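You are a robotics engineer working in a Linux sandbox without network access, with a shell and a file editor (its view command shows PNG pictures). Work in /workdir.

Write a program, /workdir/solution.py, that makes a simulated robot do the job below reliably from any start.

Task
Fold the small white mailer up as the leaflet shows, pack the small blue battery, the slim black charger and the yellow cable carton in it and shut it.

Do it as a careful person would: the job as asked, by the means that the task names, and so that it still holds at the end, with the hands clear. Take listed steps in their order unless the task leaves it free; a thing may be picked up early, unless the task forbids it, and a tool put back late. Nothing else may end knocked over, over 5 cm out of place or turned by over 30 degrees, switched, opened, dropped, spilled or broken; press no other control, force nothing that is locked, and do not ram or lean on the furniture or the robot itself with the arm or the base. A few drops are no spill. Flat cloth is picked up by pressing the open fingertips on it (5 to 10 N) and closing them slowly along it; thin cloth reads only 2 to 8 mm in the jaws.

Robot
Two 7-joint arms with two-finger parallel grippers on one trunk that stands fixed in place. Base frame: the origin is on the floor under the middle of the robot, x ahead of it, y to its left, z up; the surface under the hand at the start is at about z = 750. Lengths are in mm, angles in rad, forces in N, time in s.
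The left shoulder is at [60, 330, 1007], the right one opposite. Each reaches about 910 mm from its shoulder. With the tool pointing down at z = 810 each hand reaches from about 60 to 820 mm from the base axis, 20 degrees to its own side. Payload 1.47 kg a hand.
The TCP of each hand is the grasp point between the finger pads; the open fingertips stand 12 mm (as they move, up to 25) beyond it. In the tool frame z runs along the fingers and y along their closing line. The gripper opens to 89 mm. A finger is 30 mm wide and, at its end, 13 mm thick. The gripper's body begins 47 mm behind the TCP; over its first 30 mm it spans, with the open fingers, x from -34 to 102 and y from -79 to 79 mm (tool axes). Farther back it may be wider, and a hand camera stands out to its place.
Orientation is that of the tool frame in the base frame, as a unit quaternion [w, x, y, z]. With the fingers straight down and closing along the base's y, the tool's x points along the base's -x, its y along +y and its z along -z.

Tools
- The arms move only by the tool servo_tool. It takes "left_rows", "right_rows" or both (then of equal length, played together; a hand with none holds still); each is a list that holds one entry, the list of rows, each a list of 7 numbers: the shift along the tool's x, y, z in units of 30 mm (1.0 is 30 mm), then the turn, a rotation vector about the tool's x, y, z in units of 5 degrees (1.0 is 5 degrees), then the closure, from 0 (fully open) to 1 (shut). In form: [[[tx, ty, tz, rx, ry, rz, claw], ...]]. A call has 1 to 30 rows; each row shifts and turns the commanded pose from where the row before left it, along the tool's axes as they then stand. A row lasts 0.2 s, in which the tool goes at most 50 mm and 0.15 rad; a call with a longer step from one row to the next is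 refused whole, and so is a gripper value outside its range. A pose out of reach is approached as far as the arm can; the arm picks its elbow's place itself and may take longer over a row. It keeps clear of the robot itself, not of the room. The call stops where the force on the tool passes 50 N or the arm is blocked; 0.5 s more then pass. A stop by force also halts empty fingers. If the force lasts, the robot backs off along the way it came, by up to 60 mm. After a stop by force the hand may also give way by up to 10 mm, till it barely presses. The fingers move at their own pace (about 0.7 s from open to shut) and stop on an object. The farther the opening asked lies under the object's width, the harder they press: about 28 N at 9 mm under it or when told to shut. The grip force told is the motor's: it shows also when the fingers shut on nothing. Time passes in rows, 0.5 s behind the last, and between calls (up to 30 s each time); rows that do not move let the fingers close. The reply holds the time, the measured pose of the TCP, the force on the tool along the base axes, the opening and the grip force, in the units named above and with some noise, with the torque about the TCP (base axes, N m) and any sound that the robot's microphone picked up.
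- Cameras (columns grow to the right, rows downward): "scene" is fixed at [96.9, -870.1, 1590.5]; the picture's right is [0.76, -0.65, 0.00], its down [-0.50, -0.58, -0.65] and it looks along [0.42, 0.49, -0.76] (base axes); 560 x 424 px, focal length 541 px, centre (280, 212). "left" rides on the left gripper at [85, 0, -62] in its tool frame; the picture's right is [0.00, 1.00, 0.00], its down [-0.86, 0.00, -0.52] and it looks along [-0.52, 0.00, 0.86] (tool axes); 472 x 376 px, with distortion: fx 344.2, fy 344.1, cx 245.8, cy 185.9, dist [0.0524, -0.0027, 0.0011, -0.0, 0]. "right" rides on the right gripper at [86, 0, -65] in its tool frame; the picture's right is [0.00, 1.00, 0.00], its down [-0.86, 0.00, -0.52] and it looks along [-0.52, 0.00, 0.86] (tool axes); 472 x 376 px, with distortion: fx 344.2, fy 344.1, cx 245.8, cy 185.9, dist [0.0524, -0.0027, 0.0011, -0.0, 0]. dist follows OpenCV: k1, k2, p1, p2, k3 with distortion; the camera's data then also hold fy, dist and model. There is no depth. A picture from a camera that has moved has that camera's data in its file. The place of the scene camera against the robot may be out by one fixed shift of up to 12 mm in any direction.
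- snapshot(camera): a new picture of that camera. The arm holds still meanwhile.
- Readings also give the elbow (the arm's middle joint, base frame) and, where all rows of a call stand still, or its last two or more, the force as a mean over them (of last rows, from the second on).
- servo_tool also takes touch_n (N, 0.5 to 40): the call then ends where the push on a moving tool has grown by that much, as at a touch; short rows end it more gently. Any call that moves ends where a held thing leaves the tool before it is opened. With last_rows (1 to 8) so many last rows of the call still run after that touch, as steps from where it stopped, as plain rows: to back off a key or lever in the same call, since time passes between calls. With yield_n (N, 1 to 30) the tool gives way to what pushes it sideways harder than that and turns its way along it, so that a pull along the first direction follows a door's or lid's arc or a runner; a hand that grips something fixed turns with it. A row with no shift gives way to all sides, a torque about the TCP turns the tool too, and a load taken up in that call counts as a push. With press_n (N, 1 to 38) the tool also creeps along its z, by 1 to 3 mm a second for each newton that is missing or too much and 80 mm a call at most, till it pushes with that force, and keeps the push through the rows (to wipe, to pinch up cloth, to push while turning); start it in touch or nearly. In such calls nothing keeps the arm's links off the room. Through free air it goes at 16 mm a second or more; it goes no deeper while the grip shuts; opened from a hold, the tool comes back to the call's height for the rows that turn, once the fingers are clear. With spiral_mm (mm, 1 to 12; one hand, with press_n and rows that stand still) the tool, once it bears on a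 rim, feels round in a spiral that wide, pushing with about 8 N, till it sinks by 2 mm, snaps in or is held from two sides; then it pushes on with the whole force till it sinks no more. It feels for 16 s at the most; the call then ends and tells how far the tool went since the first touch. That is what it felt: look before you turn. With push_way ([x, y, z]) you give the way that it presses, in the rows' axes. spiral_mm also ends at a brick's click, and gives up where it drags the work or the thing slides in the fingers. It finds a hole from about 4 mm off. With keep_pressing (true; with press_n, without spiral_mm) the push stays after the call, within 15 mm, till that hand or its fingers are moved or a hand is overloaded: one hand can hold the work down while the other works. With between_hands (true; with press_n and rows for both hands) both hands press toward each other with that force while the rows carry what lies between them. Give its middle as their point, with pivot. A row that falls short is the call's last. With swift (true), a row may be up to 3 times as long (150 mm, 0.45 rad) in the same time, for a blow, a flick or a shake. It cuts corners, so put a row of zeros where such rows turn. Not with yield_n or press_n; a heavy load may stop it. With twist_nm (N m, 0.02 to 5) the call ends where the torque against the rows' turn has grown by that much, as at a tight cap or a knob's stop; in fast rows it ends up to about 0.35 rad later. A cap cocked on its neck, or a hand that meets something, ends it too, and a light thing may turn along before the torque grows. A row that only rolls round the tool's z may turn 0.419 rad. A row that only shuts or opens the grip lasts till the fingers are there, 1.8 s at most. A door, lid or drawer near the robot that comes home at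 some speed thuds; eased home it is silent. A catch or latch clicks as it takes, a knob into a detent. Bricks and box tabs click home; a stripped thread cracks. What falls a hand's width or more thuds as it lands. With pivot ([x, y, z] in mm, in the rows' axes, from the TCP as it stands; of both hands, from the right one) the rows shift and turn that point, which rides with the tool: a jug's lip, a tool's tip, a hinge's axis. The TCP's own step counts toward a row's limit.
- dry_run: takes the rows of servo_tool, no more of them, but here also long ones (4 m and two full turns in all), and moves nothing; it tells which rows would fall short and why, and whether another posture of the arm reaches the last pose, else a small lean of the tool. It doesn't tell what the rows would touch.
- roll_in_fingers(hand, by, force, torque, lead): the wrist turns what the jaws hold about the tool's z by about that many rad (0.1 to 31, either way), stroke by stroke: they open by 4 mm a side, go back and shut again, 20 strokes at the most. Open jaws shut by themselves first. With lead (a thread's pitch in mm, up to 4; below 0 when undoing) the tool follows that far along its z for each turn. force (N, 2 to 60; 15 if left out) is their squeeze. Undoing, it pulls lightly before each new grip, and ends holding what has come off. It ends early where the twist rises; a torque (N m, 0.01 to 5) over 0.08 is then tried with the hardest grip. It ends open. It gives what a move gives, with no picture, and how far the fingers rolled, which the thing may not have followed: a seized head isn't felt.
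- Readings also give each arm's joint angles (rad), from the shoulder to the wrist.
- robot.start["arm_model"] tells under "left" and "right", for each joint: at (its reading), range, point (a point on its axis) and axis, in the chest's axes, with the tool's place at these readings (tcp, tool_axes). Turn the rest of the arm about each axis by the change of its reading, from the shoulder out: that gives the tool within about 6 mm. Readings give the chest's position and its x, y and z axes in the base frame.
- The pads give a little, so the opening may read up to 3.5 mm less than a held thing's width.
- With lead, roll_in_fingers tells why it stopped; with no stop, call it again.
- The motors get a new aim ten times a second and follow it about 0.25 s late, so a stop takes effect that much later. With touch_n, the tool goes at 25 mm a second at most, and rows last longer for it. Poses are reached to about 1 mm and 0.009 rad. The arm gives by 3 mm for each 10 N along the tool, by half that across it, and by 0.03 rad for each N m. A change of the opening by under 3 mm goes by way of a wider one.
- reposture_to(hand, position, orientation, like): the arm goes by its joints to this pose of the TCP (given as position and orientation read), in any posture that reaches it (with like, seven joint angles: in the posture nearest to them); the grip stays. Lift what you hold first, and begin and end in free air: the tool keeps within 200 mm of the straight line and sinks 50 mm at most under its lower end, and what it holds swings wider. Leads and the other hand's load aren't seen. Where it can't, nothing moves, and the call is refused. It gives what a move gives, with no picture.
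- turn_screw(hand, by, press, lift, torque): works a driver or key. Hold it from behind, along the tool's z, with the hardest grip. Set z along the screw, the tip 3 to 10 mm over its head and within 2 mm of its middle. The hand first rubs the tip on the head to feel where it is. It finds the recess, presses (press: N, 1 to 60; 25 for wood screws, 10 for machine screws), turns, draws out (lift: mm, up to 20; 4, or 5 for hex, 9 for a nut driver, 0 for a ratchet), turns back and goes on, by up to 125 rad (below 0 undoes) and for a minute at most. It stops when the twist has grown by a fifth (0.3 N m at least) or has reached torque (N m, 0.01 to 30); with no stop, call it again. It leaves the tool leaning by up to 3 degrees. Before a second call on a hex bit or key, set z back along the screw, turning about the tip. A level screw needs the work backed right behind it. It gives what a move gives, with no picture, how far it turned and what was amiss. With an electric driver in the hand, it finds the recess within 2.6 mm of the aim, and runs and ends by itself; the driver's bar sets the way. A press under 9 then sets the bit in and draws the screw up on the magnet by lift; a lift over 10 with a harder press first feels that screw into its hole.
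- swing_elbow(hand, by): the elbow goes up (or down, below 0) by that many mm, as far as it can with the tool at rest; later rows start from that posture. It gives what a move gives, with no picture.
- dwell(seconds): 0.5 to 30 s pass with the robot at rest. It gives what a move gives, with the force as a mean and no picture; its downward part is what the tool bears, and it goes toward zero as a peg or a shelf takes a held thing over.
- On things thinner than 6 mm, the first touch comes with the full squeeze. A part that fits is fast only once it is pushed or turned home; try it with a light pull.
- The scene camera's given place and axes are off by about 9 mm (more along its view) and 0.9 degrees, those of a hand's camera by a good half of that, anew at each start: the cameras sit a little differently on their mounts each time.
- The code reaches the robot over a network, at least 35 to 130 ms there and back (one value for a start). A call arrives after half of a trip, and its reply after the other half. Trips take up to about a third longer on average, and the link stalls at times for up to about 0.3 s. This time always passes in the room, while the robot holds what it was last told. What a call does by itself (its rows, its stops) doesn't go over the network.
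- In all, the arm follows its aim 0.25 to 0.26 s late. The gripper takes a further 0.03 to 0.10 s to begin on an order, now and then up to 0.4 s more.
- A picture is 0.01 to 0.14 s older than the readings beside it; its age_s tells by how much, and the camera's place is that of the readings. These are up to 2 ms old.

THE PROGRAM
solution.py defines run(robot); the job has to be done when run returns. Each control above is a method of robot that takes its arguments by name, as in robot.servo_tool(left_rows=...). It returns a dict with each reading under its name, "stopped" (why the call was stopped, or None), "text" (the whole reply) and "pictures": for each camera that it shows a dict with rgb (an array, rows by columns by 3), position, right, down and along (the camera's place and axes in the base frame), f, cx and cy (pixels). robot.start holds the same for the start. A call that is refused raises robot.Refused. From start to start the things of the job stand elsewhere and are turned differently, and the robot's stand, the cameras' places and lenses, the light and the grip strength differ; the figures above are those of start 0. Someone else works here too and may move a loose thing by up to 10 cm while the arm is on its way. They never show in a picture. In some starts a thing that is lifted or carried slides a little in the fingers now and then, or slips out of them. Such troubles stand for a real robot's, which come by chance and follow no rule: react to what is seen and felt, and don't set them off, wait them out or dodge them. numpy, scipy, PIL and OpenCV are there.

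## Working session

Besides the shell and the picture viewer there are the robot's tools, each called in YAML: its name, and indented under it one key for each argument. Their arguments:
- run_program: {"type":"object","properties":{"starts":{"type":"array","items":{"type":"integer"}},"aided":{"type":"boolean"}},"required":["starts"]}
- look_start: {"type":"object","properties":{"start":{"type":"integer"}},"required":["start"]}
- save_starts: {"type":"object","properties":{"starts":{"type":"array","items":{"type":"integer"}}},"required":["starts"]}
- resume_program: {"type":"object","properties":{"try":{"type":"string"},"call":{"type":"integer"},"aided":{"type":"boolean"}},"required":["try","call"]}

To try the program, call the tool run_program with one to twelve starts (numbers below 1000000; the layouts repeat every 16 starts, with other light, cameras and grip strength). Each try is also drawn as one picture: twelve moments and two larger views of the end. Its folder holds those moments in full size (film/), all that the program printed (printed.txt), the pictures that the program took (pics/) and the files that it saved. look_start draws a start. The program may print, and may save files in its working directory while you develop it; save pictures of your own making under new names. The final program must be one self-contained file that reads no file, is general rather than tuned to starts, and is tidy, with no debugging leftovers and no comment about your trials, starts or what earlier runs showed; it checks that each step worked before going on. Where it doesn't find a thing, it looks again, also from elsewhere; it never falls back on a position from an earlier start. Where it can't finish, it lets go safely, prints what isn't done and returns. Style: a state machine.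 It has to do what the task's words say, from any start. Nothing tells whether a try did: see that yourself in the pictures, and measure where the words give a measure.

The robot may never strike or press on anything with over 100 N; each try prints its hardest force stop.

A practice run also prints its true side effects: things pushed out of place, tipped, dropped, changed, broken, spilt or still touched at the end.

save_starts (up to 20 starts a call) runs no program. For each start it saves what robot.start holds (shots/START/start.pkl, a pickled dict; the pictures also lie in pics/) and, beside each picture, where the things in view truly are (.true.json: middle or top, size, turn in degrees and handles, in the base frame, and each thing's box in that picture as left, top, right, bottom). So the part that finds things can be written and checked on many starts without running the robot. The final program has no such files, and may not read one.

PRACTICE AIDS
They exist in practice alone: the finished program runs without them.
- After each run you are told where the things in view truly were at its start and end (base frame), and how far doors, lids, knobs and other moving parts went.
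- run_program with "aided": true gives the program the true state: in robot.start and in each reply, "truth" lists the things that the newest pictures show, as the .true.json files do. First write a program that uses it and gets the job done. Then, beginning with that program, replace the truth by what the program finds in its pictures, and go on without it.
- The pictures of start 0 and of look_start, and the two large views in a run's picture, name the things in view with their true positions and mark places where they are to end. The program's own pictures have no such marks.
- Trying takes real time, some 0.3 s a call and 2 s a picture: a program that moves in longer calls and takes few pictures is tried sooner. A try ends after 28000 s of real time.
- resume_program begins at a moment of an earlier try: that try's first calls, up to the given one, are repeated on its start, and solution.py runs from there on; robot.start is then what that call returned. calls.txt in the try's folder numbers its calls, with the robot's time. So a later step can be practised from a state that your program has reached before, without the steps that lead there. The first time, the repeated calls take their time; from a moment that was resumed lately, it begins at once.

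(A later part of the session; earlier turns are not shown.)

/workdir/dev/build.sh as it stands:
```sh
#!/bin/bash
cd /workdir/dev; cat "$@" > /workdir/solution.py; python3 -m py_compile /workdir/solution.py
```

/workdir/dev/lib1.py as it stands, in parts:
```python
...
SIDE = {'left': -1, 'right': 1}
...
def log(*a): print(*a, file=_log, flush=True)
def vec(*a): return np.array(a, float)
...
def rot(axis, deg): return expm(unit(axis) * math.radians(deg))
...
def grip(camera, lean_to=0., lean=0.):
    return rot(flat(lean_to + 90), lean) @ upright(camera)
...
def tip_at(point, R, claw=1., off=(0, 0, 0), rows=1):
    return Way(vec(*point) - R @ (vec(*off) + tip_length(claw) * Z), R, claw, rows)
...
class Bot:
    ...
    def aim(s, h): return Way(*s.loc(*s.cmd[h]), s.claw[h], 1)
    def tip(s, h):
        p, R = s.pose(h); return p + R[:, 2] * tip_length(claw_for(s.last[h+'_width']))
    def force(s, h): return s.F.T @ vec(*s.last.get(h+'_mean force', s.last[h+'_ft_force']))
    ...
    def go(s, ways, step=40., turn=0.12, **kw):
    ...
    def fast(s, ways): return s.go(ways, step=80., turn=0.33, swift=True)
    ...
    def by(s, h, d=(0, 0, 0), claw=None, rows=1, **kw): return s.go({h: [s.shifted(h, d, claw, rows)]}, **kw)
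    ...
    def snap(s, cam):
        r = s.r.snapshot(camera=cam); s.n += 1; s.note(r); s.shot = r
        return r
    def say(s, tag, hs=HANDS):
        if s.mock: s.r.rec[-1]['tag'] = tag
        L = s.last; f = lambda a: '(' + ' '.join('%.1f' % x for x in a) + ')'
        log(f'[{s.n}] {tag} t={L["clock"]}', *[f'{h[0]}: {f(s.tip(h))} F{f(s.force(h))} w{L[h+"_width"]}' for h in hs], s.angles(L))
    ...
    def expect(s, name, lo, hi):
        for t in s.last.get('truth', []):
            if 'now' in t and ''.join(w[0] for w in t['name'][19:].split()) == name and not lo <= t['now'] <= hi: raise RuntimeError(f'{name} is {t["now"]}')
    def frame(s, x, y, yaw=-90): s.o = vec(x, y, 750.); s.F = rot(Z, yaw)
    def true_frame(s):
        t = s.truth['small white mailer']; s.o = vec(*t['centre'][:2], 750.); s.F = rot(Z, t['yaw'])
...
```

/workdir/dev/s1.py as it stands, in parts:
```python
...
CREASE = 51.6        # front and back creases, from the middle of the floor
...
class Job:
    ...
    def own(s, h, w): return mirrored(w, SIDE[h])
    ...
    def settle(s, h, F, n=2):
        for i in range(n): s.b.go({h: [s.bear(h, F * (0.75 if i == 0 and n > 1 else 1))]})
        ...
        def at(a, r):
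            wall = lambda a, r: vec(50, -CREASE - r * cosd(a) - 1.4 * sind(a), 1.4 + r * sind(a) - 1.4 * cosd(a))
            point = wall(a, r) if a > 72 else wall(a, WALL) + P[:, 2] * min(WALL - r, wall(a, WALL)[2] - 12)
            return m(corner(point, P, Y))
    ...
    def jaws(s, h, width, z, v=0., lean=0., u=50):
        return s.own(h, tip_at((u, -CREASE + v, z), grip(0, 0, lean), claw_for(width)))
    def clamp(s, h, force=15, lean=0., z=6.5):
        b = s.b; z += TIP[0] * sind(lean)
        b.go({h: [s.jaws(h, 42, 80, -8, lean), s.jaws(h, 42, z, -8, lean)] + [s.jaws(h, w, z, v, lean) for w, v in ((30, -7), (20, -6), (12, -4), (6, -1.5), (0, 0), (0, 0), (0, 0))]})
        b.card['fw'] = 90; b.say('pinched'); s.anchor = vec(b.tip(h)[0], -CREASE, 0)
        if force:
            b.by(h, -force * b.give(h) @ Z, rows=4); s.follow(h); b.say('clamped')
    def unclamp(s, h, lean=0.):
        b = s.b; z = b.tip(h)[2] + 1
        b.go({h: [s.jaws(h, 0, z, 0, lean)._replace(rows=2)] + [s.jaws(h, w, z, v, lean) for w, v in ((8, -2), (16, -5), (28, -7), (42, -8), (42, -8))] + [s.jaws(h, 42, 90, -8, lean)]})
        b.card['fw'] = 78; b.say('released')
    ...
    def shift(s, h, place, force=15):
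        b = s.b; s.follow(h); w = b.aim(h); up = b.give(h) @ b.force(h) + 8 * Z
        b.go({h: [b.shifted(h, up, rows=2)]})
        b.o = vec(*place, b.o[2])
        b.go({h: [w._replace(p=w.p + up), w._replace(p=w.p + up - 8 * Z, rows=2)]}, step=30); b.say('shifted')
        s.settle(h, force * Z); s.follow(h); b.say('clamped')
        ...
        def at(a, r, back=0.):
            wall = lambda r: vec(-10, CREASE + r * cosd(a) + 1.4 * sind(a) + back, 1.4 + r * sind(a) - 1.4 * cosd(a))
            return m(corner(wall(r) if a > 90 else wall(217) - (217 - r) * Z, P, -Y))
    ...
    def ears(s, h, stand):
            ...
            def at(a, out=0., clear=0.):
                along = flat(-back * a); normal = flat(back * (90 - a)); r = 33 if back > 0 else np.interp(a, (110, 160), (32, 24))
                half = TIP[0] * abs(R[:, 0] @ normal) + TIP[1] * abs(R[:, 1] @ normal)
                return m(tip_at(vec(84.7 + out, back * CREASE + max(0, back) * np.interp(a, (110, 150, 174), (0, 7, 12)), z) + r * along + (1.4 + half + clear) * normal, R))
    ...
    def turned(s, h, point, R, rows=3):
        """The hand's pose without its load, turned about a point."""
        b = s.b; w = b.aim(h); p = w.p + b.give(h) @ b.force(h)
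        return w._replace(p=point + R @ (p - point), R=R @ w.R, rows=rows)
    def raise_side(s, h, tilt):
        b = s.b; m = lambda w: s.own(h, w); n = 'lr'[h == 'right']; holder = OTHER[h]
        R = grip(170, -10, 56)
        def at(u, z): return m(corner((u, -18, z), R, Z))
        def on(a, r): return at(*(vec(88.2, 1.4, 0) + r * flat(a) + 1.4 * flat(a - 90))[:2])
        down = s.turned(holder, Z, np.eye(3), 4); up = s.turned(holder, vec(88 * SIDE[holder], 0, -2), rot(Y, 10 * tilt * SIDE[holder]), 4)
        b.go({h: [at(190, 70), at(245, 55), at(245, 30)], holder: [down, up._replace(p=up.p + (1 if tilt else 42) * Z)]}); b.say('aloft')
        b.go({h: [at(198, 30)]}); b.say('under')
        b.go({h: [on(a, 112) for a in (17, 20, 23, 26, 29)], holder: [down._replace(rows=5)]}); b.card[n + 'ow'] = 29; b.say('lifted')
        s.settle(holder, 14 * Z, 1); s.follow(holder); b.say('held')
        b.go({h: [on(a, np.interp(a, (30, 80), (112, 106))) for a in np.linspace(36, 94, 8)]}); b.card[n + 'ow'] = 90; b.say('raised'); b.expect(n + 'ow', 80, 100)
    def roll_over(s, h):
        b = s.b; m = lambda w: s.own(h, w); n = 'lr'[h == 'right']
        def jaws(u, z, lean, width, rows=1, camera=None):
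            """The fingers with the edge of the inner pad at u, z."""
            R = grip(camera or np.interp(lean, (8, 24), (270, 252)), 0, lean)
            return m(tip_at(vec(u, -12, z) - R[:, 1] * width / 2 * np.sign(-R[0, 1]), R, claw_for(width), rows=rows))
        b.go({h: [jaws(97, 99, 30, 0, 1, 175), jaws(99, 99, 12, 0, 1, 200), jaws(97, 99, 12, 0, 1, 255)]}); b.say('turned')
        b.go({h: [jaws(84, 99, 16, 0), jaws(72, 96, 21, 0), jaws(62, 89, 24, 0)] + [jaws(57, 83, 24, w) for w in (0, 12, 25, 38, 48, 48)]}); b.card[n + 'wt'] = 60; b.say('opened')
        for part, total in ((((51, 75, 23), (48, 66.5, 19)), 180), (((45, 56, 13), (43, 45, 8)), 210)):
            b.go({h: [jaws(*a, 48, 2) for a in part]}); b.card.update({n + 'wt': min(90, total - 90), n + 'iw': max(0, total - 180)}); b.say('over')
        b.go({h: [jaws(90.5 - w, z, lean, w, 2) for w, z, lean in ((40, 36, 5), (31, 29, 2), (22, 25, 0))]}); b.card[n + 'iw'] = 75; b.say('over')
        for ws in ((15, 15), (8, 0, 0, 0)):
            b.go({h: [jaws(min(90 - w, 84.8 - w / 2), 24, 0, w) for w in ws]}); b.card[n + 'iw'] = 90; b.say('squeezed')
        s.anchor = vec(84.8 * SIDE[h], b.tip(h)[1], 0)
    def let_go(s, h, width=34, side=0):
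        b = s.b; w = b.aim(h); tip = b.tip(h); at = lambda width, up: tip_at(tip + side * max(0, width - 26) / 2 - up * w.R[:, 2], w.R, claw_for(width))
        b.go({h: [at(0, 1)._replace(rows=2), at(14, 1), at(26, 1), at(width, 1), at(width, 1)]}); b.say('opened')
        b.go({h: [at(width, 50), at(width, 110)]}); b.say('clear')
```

```bash
cd /workdir; python3 - <<'E'
import re
s=open('dev/s1.py').read()
s=s.replace("r = 33 if back > 0 else np.interp(a, (110, 160), (32, 24))","r = np.interp(a, (50, 90), (38, 33)) if back > 0 else np.interp(a, (110, 160), (32, 24))")
s=s.replace("""        b.go({h: [on(a, np.interp(a, (30, 80), (112, 106))) for a in np.linspace(36, 94, 8)]}); b.card[n + 'ow'] = 90; b.say('raised'); b.expect(n + 'ow', 80, 100)""",
"""        for part in ((36, 44, 52), (60, 69, 77, 86, 94)):
            b.go({h: [on(a, np.interp(a, (30, 80), (112, 106))) for a in part]}); b.card[n + 'ow'] = part[-1] - 6; b.say('raised')
        b.expect(n + 'ow', 80, 100)""")
s=s.replace("""        for ws in ((15, 15), (8, 0, 0, 0)):
            b.go({h: [jaws(min(90 - w, 84.8 - w / 2), 24, 0, w) for w in ws]}); b.card[n + 'iw'] = 90; b.say('squeezed')
        s.anchor = vec(84.8 * SIDE[h], b.tip(h)[1], 0)
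""","""        for ws in ((15, 12, 12), (9, 9), (5, 5)):
            b.go({h: [jaws(min(90 - w, 84.8 - w / 2), 24, 0, w) for w in ws]}); b.card[n + 'iw'] = 90; b.say('squeezed')
    def seat(s, h):
        b = s.b; R = b.aim(h).R; at = lambda z: tip_at((84.8 * SIDE[h], -8, z), R)
        b.go({h: [at(90)._replace(rows=2), at(70)._replace(rows=2)]}); b.say('over')
        for i in range(6):
            b.by(h, (0, 0, -4), rows=2); b.say('press')
            if b.force(h)[2] > 16 or b.mock: break
        b.by(h, (0, 0, 50), rows=3); b.say('up')
""")
s=s.replace("""        b.go({h: [at(0, 1)._replace(rows=2), at(14, 1), at(26, 1), at(width, 1), at(width, 1)]}); b.say('opened')
        b.go({h: [at(width, 50), at(width, 110)]}); b.say('clear')""","""        b.go({h: [at(14, 1), at(26, 1), at(width, 1), at(width, 1)]}); b.say('opened')
        b.go({h: [at(width, 30), at(width, 66)]}); b.say('clear')""")
open('dev/s1.py','w').write(s)
E
cat > dev/r1.py <<'E'
def run(robot):
    j = Job(robot); b = j.b; W, H = 'right', 'left'
    try:
        b.frame(393, -61); b.card.update(fw=90, bw=83)
        if b.mock: b.fast({W: [j.jaws(W, 0, 8)], H: [tip_at((-250, -5, 60), grip(180, 180, 25))]})
        else: b.true_frame()
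        j.anchor = vec(b.tip(W)[0], -CREASE, 0); b.say('start')
        def lean(h):
            w = j.turned(h, vec(0, -CREASE, 1.4), rot(X, 4), 2); b.go({h: [w]}); j.settle(h, 14 * Z, 1); j.anchor = vec(*b.tip(h)[:2], 0); b.say('leaned')
        lean(W)
        b.go({H: [j.own(H, tip_at((160, -70, 120), grip(175, 0, 30)))]})
        j.ears(H, True); j.raise_side(H, True); j.roll_over(H); j.let_go(H, 30, X); j.seat(H)
        b.go({H: [j.own(H, tip_at((130, -30, 150), grip(270)))]})
        j.unclamp(W); b.go({W: [j.own(W, tip_at((220, -30, 150), grip(0, 0, 10)))]})
        b.go({H: [j.own(H, tip_at((110, -50, 150), grip(340, 0, 7)))]}); b.snap(H); b.say('look')
        j.clamp(H, 15, 7); lean(H); j.shift(H, (393, 40), 14)
        b.go({W: [j.own(W, tip_at((180, -70, 140), grip(175, 0, 30)))]})
        j.ears(W, True); j.raise_side(W, True); j.roll_over(W); j.let_go(W, 30, -X); j.seat(W)
        b.go({W: [j.own(W, tip_at((130, -30, 150), grip(270)))]})
        j.unclamp(H, 7); b.snap(H); b.say('end')
    except (RuntimeError, AssertionError) as e: log('ABORT', e)
E
dev/build.sh lib1.py s1.py r1.py; time python3 dev/mock.py 2>&1 | cut -c1-200; grep -c swing /tmp/mock/log.txt
```

```text
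1 start t4     r:tf/cam-11 r:tf/arm1
2  t5    
3 leaned t6    
4  t11    
5  t13    
6  t15  lj7=-157 REACH2  
7 behind t16  lj7=-156   
8 ear 48 t17  lj7=-154   
9 ear 96 t19  lj7=-150   
10 ear 152 t20  lj7=-149   
11 ear 174 t22  lj7=-149   
12 rest t24  lj7=-151   
13  t25  lj7=-159   
14 behind t26  lj7=-158   
15 ear 48 t27  lj7=-164   
16 ear 96 t29  lj7=-164   
17 ear 152 t31  lj7=-164   
18 ear 174 t32  lj7=-161    l:bw/back-6 l:bw/pad-4 l:llw/body-2 l:bw/heel-1 l:bw/link3
19 rest t34  lj7=-165    l:llw/body4
20 stood t37  lj7=-162    l:llw/back-6 l:llw/pad-6
21 rest t39  lj7=-151    l:llw/back-6 l:llw/pad-1
22 aloft t41  lj7=-163   
23 under t42  lj7=-162    l:liw/pad2
24 lifted t44  lj7=-161    l:liw/back-8 l:liw/pad-6
25 held t45    
26 raised t46  lj7=-153    l:liw/pad-6 l:liw/back-4
27 raised t47  lj7=-146    l:liw/pad-6 l:liw/back-2
28 turned t51 hh15    l:liw/back-7 l:liw/pad-6 l:liw/heel-0 l:tf/knuckle2
29 opened t54 hh30 lj7=-159    l:liw/back-8 l:liw/pad-6 l:liw/heel-1 l:lwt/pad-1 l:liw/link2 l:low/pad2
30 over t56 hh32 lj7=-160    l:liw/pad-3 l:low/pad-2 l:lwt/pad-0 l:low/back2 l:lwt/back3 l:lfe/pad3
31 over t57 hh13 lj7=-154    l:liw/pad-2 l:low/pad-1 l:low/back1 l:lwt/pad2 l:lwt/back2 l:lfe/pad3
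32 over t59 hh13 lj7=-149    l:low/pad-3 l:low/back-3 l:lwt/back-3 l:lwt/pad-3 l:liw/pad-1 l:lfe/pad0
33 squeezed t60 hh18 lj7=-142    l:low/back-2 l:low/pad-2 l:lwt/back-2 l:lwt/pad-2 l:liw/pad-1 l:low/link0
34 squeezed t61 hh19 lj7=-142    l:low/back-2 l:low/pad-2 l:lwt/back-2 l:lwt/pad-2 l:low/link-0 l:lwt/link-0
35 squeezed t62 hh19 lj7=-142    l:low/back-4 l:lwt/back-4 l:low/pad-4 l:lwt/pad-3 l:low/link-2 l:lwt/link-2
36 opened t63 hh19 lj7=-142    l:low/back-0 l:low/pad-0 l:lwt/back-0 l:lwt/pad-0 l:low/link2 l:lwt/link2
37 clear t64 hh8   
38 over t66 hh9    l:liw/pad4 l:lwt/pad4 l:low/pad4
39 press t67 hh10    l:liw/pad-0 l:lwt/pad-0 l:low/pad0
40 up t68 hh10   
41  t69 hh32   
42 released t72 hh44    r:fw/pad1 r:fw/back1 r:fw/heel3 r:fw/link3
43  t73    
44  t80    
45 look t83  lj7=147   
46 pinched t86  lj7=142    l:fw/back0 l:fw/pad0 l:fw/heel1 l:fw/link2 l:base/pad4
47 clamped t87     l:low/body1 l:lwt/body1 l:liw/body1 l:fw/body2 l:lfe/body5
48  t88     l:low/body0 l:lwt/body0 l:liw/body1 l:fw/body1 l:lfe/body4
49 leaned t89     l:low/body0 l:lwt/body0 l:liw/body1 l:fw/body1 l:lfe/body4
50  t90     l:low/body4 l:lwt/body4
51 shifted t92     lj56=10,14 l:low/body0 l:lwt/body0 l:liw/body1 l:fw/body1 l:lfe/body4
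52  t93     lj56=10,14 l:low/body0 l:lwt/body0 l:liw/body1 l:fw/body1 l:lfe/body4
53 clamped t94     lj56=10,14 l:low/body0 l:lwt/body0 l:liw/body1 l:fw/body1 l:lfe/body4
54  t101     l:low/body0 l:lwt/body0 l:liw/body1 l:fw/body1 l:lfe/body4
55  t103    
56  t105  rj7=-158   
57 behind t105  rj7=-157   
58 ear 48 t107  rj7=-154    l:low/body0 l:lwt/body0 l:liw/body1 l:fw/body1 l:lfe/body4
59 ear 96 t108  rj7=-151    l:low/body0 l:lwt/body0 l:liw/body1 l:fw/body1 l:lfe/body4
60 ear 152 t110  rj7=-150    l:low/body0 l:lwt/body0 l:liw/body1 l:fw/body1 l:lfe/body4
61 ear 174 t112  rj7=-150    l:low/body0 l:lwt/body0 l:liw/body1 l:fw/body1 l:lfe/body4
62 rest t114  rj7=-152    l:low/body0 l:lwt/body0 l:liw/body1 l:fw/body1 l:lfe/body4
63  t115  rj7=-160   
64 behind t115  rj7=-159   
65 ear 48 t117  rj7=-164    l:low/body0 l:lwt/body0 l:liw/body1 l:fw/body1 l:lfe/body4
66 ear 96 t119  rj7=-165    l:low/body0 l:lwt/body0 l:liw/body1 l:fw/body1 l:lfe/body4
67 ear 152 t120  rj7=-165    l:low/body0 l:lwt/body0 l:liw/body1 l:fw/body1 l:lfe/body4
68 ear 174 t122  rj7=-162    r:bw/back-7 r:bw/pad-5 r:rlw/body-2 r:rlw/cam-1 r:bw/heel-0 l:low/body0
69 rest t124  rj7=-166    l:low/body0 l:lwt/body0 l:liw/body1 l:fw/body1 r:rlw/body4 l:lfe/body4
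70 stood t127  rj7=-162    r:rlw/back-6 r:rlw/pad-6 l:low/body0 l:lwt/body0 l:liw/body1 l:fw/body1
71 rest t128  rj7=-151    r:rlw/back-6 r:rlw/pad-1 l:low/body0 l:lwt/body0 l:liw/body1 l:fw/body1
72 aloft t131  rj7=-163    lj56=51,12 l:low/body0 l:lwt/body0 l:liw/body1 l:fw/body1 l:liw/link4 l:liw/pad4
73 under t132  rj7=-162    r:riw/pad2
74 lifted t133  rj7=-161    lj56=10,14 r:riw/back-7 r:riw/pad-6 l:low/body0 l:lwt/body0 l:liw/body1 l:fw/body1
75 held t134     lj56=10,14 l:low/body0 l:lwt/body0 l:liw/body1 l:fw/body1 l:lfe/body4
76 raised t135  rj7=-153    r:riw/pad-6 r:riw/back-3 l:low/body0 l:lwt/body0 l:liw/body1 l:fw/body1
77 raised t137  rj7=-146    r:riw/pad-6 r:riw/back-2 l:low/body0 l:lwt/body0 l:liw/body1 l:fw/body1
78 turned t141 hh42    r:riw/back-7 r:riw/pad-6 r:riw/heel-0 l:low/body0 l:lwt/body0 l:liw/body1
79 opened t144 hh47 rj7=-161    r:riw/back-8 r:riw/pad-6 r:riw/heel-1 r:rwt/pad-1 l:low/body0 l:lwt/body0
80 over t145 hh44 rj7=-162    r:riw/pad-3 r:row/pad-2 r:rwt/pad-0 l:low/body0 l:lwt/body0 l:liw/body1
81 over t147 hh20 rj7=-156    r:riw/pad-2 r:row/pad-1 l:low/body0 l:lwt/body0 r:row/back1 l:liw/body1
82 over t148 hh20 rj7=-150    r:row/pad-3 r:row/back-3 r:rwt/back-3 r:rwt/pad-3 r:riw/pad-1 l:low/body0
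83 squeezed t150 hh21 rj7=-142    r:row/back-2 r:row/pad-2 r:rwt/back-2 r:rwt/pad-2 r:riw/pad-1 r:row/link0
84 squeezed t151 hh23 rj7=-143    r:row/back-2 r:row/pad-2 r:rwt/back-2 r:rwt/pad-2 r:row/link-0 r:rwt/link-0
85 squeezed t152 hh23 rj7=-143    r:row/back-4 r:rwt/back-4 r:row/pad-4 r:rwt/pad-3 r:row/link-2 r:rwt/link-2
86 opened t153 hh22 rj7=-142    r:row/back-0 r:row/pad-0 r:rwt/back-0 r:rwt/pad-0 r:row/link2 r:rwt/link2
87 clear t154 hh23   
88 over t155 hh29    r:riw/pad4 r:rwt/pad4 r:row/pad4
89 press t156 hh29    r:riw/pad-0 r:rwt/pad-0 r:row/pad0
90 up t158 hh31   
91  t159 hh56   
92 end t161 hh59    l:base/pad-4 l:table/pad-2 l:fw/back1 l:fw/pad1 l:low/body1 l:lwt/body1
3
real	0m39.760s
user	0m39.415s
sys	0m0.175s
```

```bash
cd /workdir; sed -i 's/j.clamp(H, 15, 7); lean(H)/j.clamp(H, 15, 7, 13); lean(H)/' dev/r1.py; dev/build.sh lib1.py s1.py r1.py
```

```text
(no output)
```

resume_program:
  try: "049_start8"
  call: 66
  aided: true

```text
start 8: the program ran to its end; ended at 292 s after 123 calls; force stops 0; side effects: none; picture: runs/055_start8/film.png
truly, at the start (base frame, mm): small white mailer middle [484.0, 35.0, 751.0], turned -89.0 degrees; small blue battery middle [651.0, 280.0, 759.0], turned -34.0 degrees; small white mailer inside top [488.0, 35.0, 753.0], turned -89.0 degrees; slim black charger middle [575.0, -246.0, 758.0], turned 107.0 degrees; yellow cable carton middle [587.0, -321.0, 758.0], turned -111.0 degrees; small white mailer left front ear middle [401.0, 141.0, 751.0], turned to -0.0 degrees (shut 90.0, open 0.0); small white mailer left outer wall middle [482.0, 155.0, 751.0], turned to -0.0 degrees (shut 90.0, open 0.0); small white mailer left wall top middle [482.0, 190.0, 751.0],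 turned to -0.0 degrees (shut 90.0, open 0.0); small white mailer left inner wall middle [481.0, 224.0, 751.0], turned to 0.0 degrees (shut 90.0, open 0.0); small white mailer front wall middle [401.0, 34.0, 751.0], turned to 0.0 degrees (shut 90.0, open 0.0); small white mailer left back ear middle [564.0, 143.0, 751.0], turned to 0.0 degrees (shut 90.0, open 0.0); small white mailer right inner wall middle [486.0, -154.0, 751.0], turned to 0.0 degrees (shut 90.0, open 0.0); small white mailer right wall top middle [485.0, -120.0, 751.0], turned to -0.0 degrees (shut 90.0, open 0.0); small white mailer back wall middle [567.0, 36.0, 751.0], turned to -0.0 degrees (shut 90.0, open 0.0); small white mailer right front ear middle [403.0, -74.0, 751.0], turned to -0.0 degrees (shut 90.0, open 0.0); small white mailer right outer wall middle [485.0, -85.0, 751.0], turned to -0.0 degrees (shut 90.0, open 0.0)
truly, at the end (base frame, mm): small white mailer middle [391.0, 42.0, 751.0], turned -90.0 degrees; small blue battery middle [651.0, 280.0, 759.0], turned -34.0 degrees; small white mailer inside top [395.0, 42.0, 753.0], turned -90.0 degrees; slim black charger middle [575.0, -246.0, 758.0], turned 107.0 degrees; yellow cable carton middle [587.0, -321.0, 758.0], turned -111.0 degrees; small white mailer left wall top middle [391.0, 128.0, 814.0], turned to 92.5 degrees (shut 90.0, open 0.0); small white mailer left front ear middle [362.0, 127.0, 782.0], turned to 89.4 degrees (shut 90.0, open 0.0); small white mailer front wall middle [339.0, 42.0, 783.0], turned to 89.6 degrees (shut 90.0, open 0.0); small white mailer left inner wall middle [391.0, 124.0, 784.0], turned to 86.8 degrees (shut 90.0, open 0.0); small white mailer right lid wing middle [443.0, -58.0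, 864.0], turned to 1.3 degrees (shut 90.0, open 0.0); small white mailer left outer wall middle [391.0, 131.0, 783.0], turned to 89.6 degrees (shut 90.0, open 0.0); small white mailer right inner wall middle [391.0, -74.0, 820.0], turned to 39.0 degrees (shut 90.0, open 0.0); small white mailer left lid wing middle [442.0, 142.0, 864.0], turned to 1.3 degrees (shut 90.0, open 0.0); small white mailer lid middle [443.0, 42.0, 864.0], turned to -0.9 degrees (shut 90.0, open 0.0); small white mailer right wall top middle [391.0, -95.0, 794.0], turned to 54.9 degrees (shut 90.0, open 0.0); small white mailer tuck flap middle [444.0, 42.0, 942.0], turned to 0.8 degrees (shut 90.0, open 0.0)
truly, parts that move: small white mailer left front ear turns from 90 (shut) to 0 (open) degrees: -0 at the start, -10.9 to 172 on the way, 89.4 at the end; small white mailer left outer wall turns from 90 (shut) to 0 (open) degrees: -0 at the start, -0.9 to 90.5 on the way, 89.6 at the end; small white mailer left wall top turns from 90 (shut) to 0 (open) degrees: -0 at the start, -0.7 to 93.4 on the way, 92.5 at the end; small white mailer left inner wall turns from 90 (shut) to 0 (open) degrees: 0 at the start, 0 to 110.2 on the way, 86.8 at the end; small white mailer front wall turns from 90 (shut) to 0 (open) degrees: 0 at the start, 0 to 90.2 on the way, 89.6 at the end; small white mailer left back ear turns from 90 (shut) to 0 (open) degrees: 0 at the start, -16.9 to 172 on the way, 89.4 at the end; small white mailer right inner wall turns from 90 (shut) to 0 (open) degrees: 0 at the start, 0 to 75.5 on the way, 39 at the end; small white mailer right wall top turns from 90 (shut) to 0 (open) degrees: -0 at the start, -0 to 98.7 on the way, 54.9 at the end
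```

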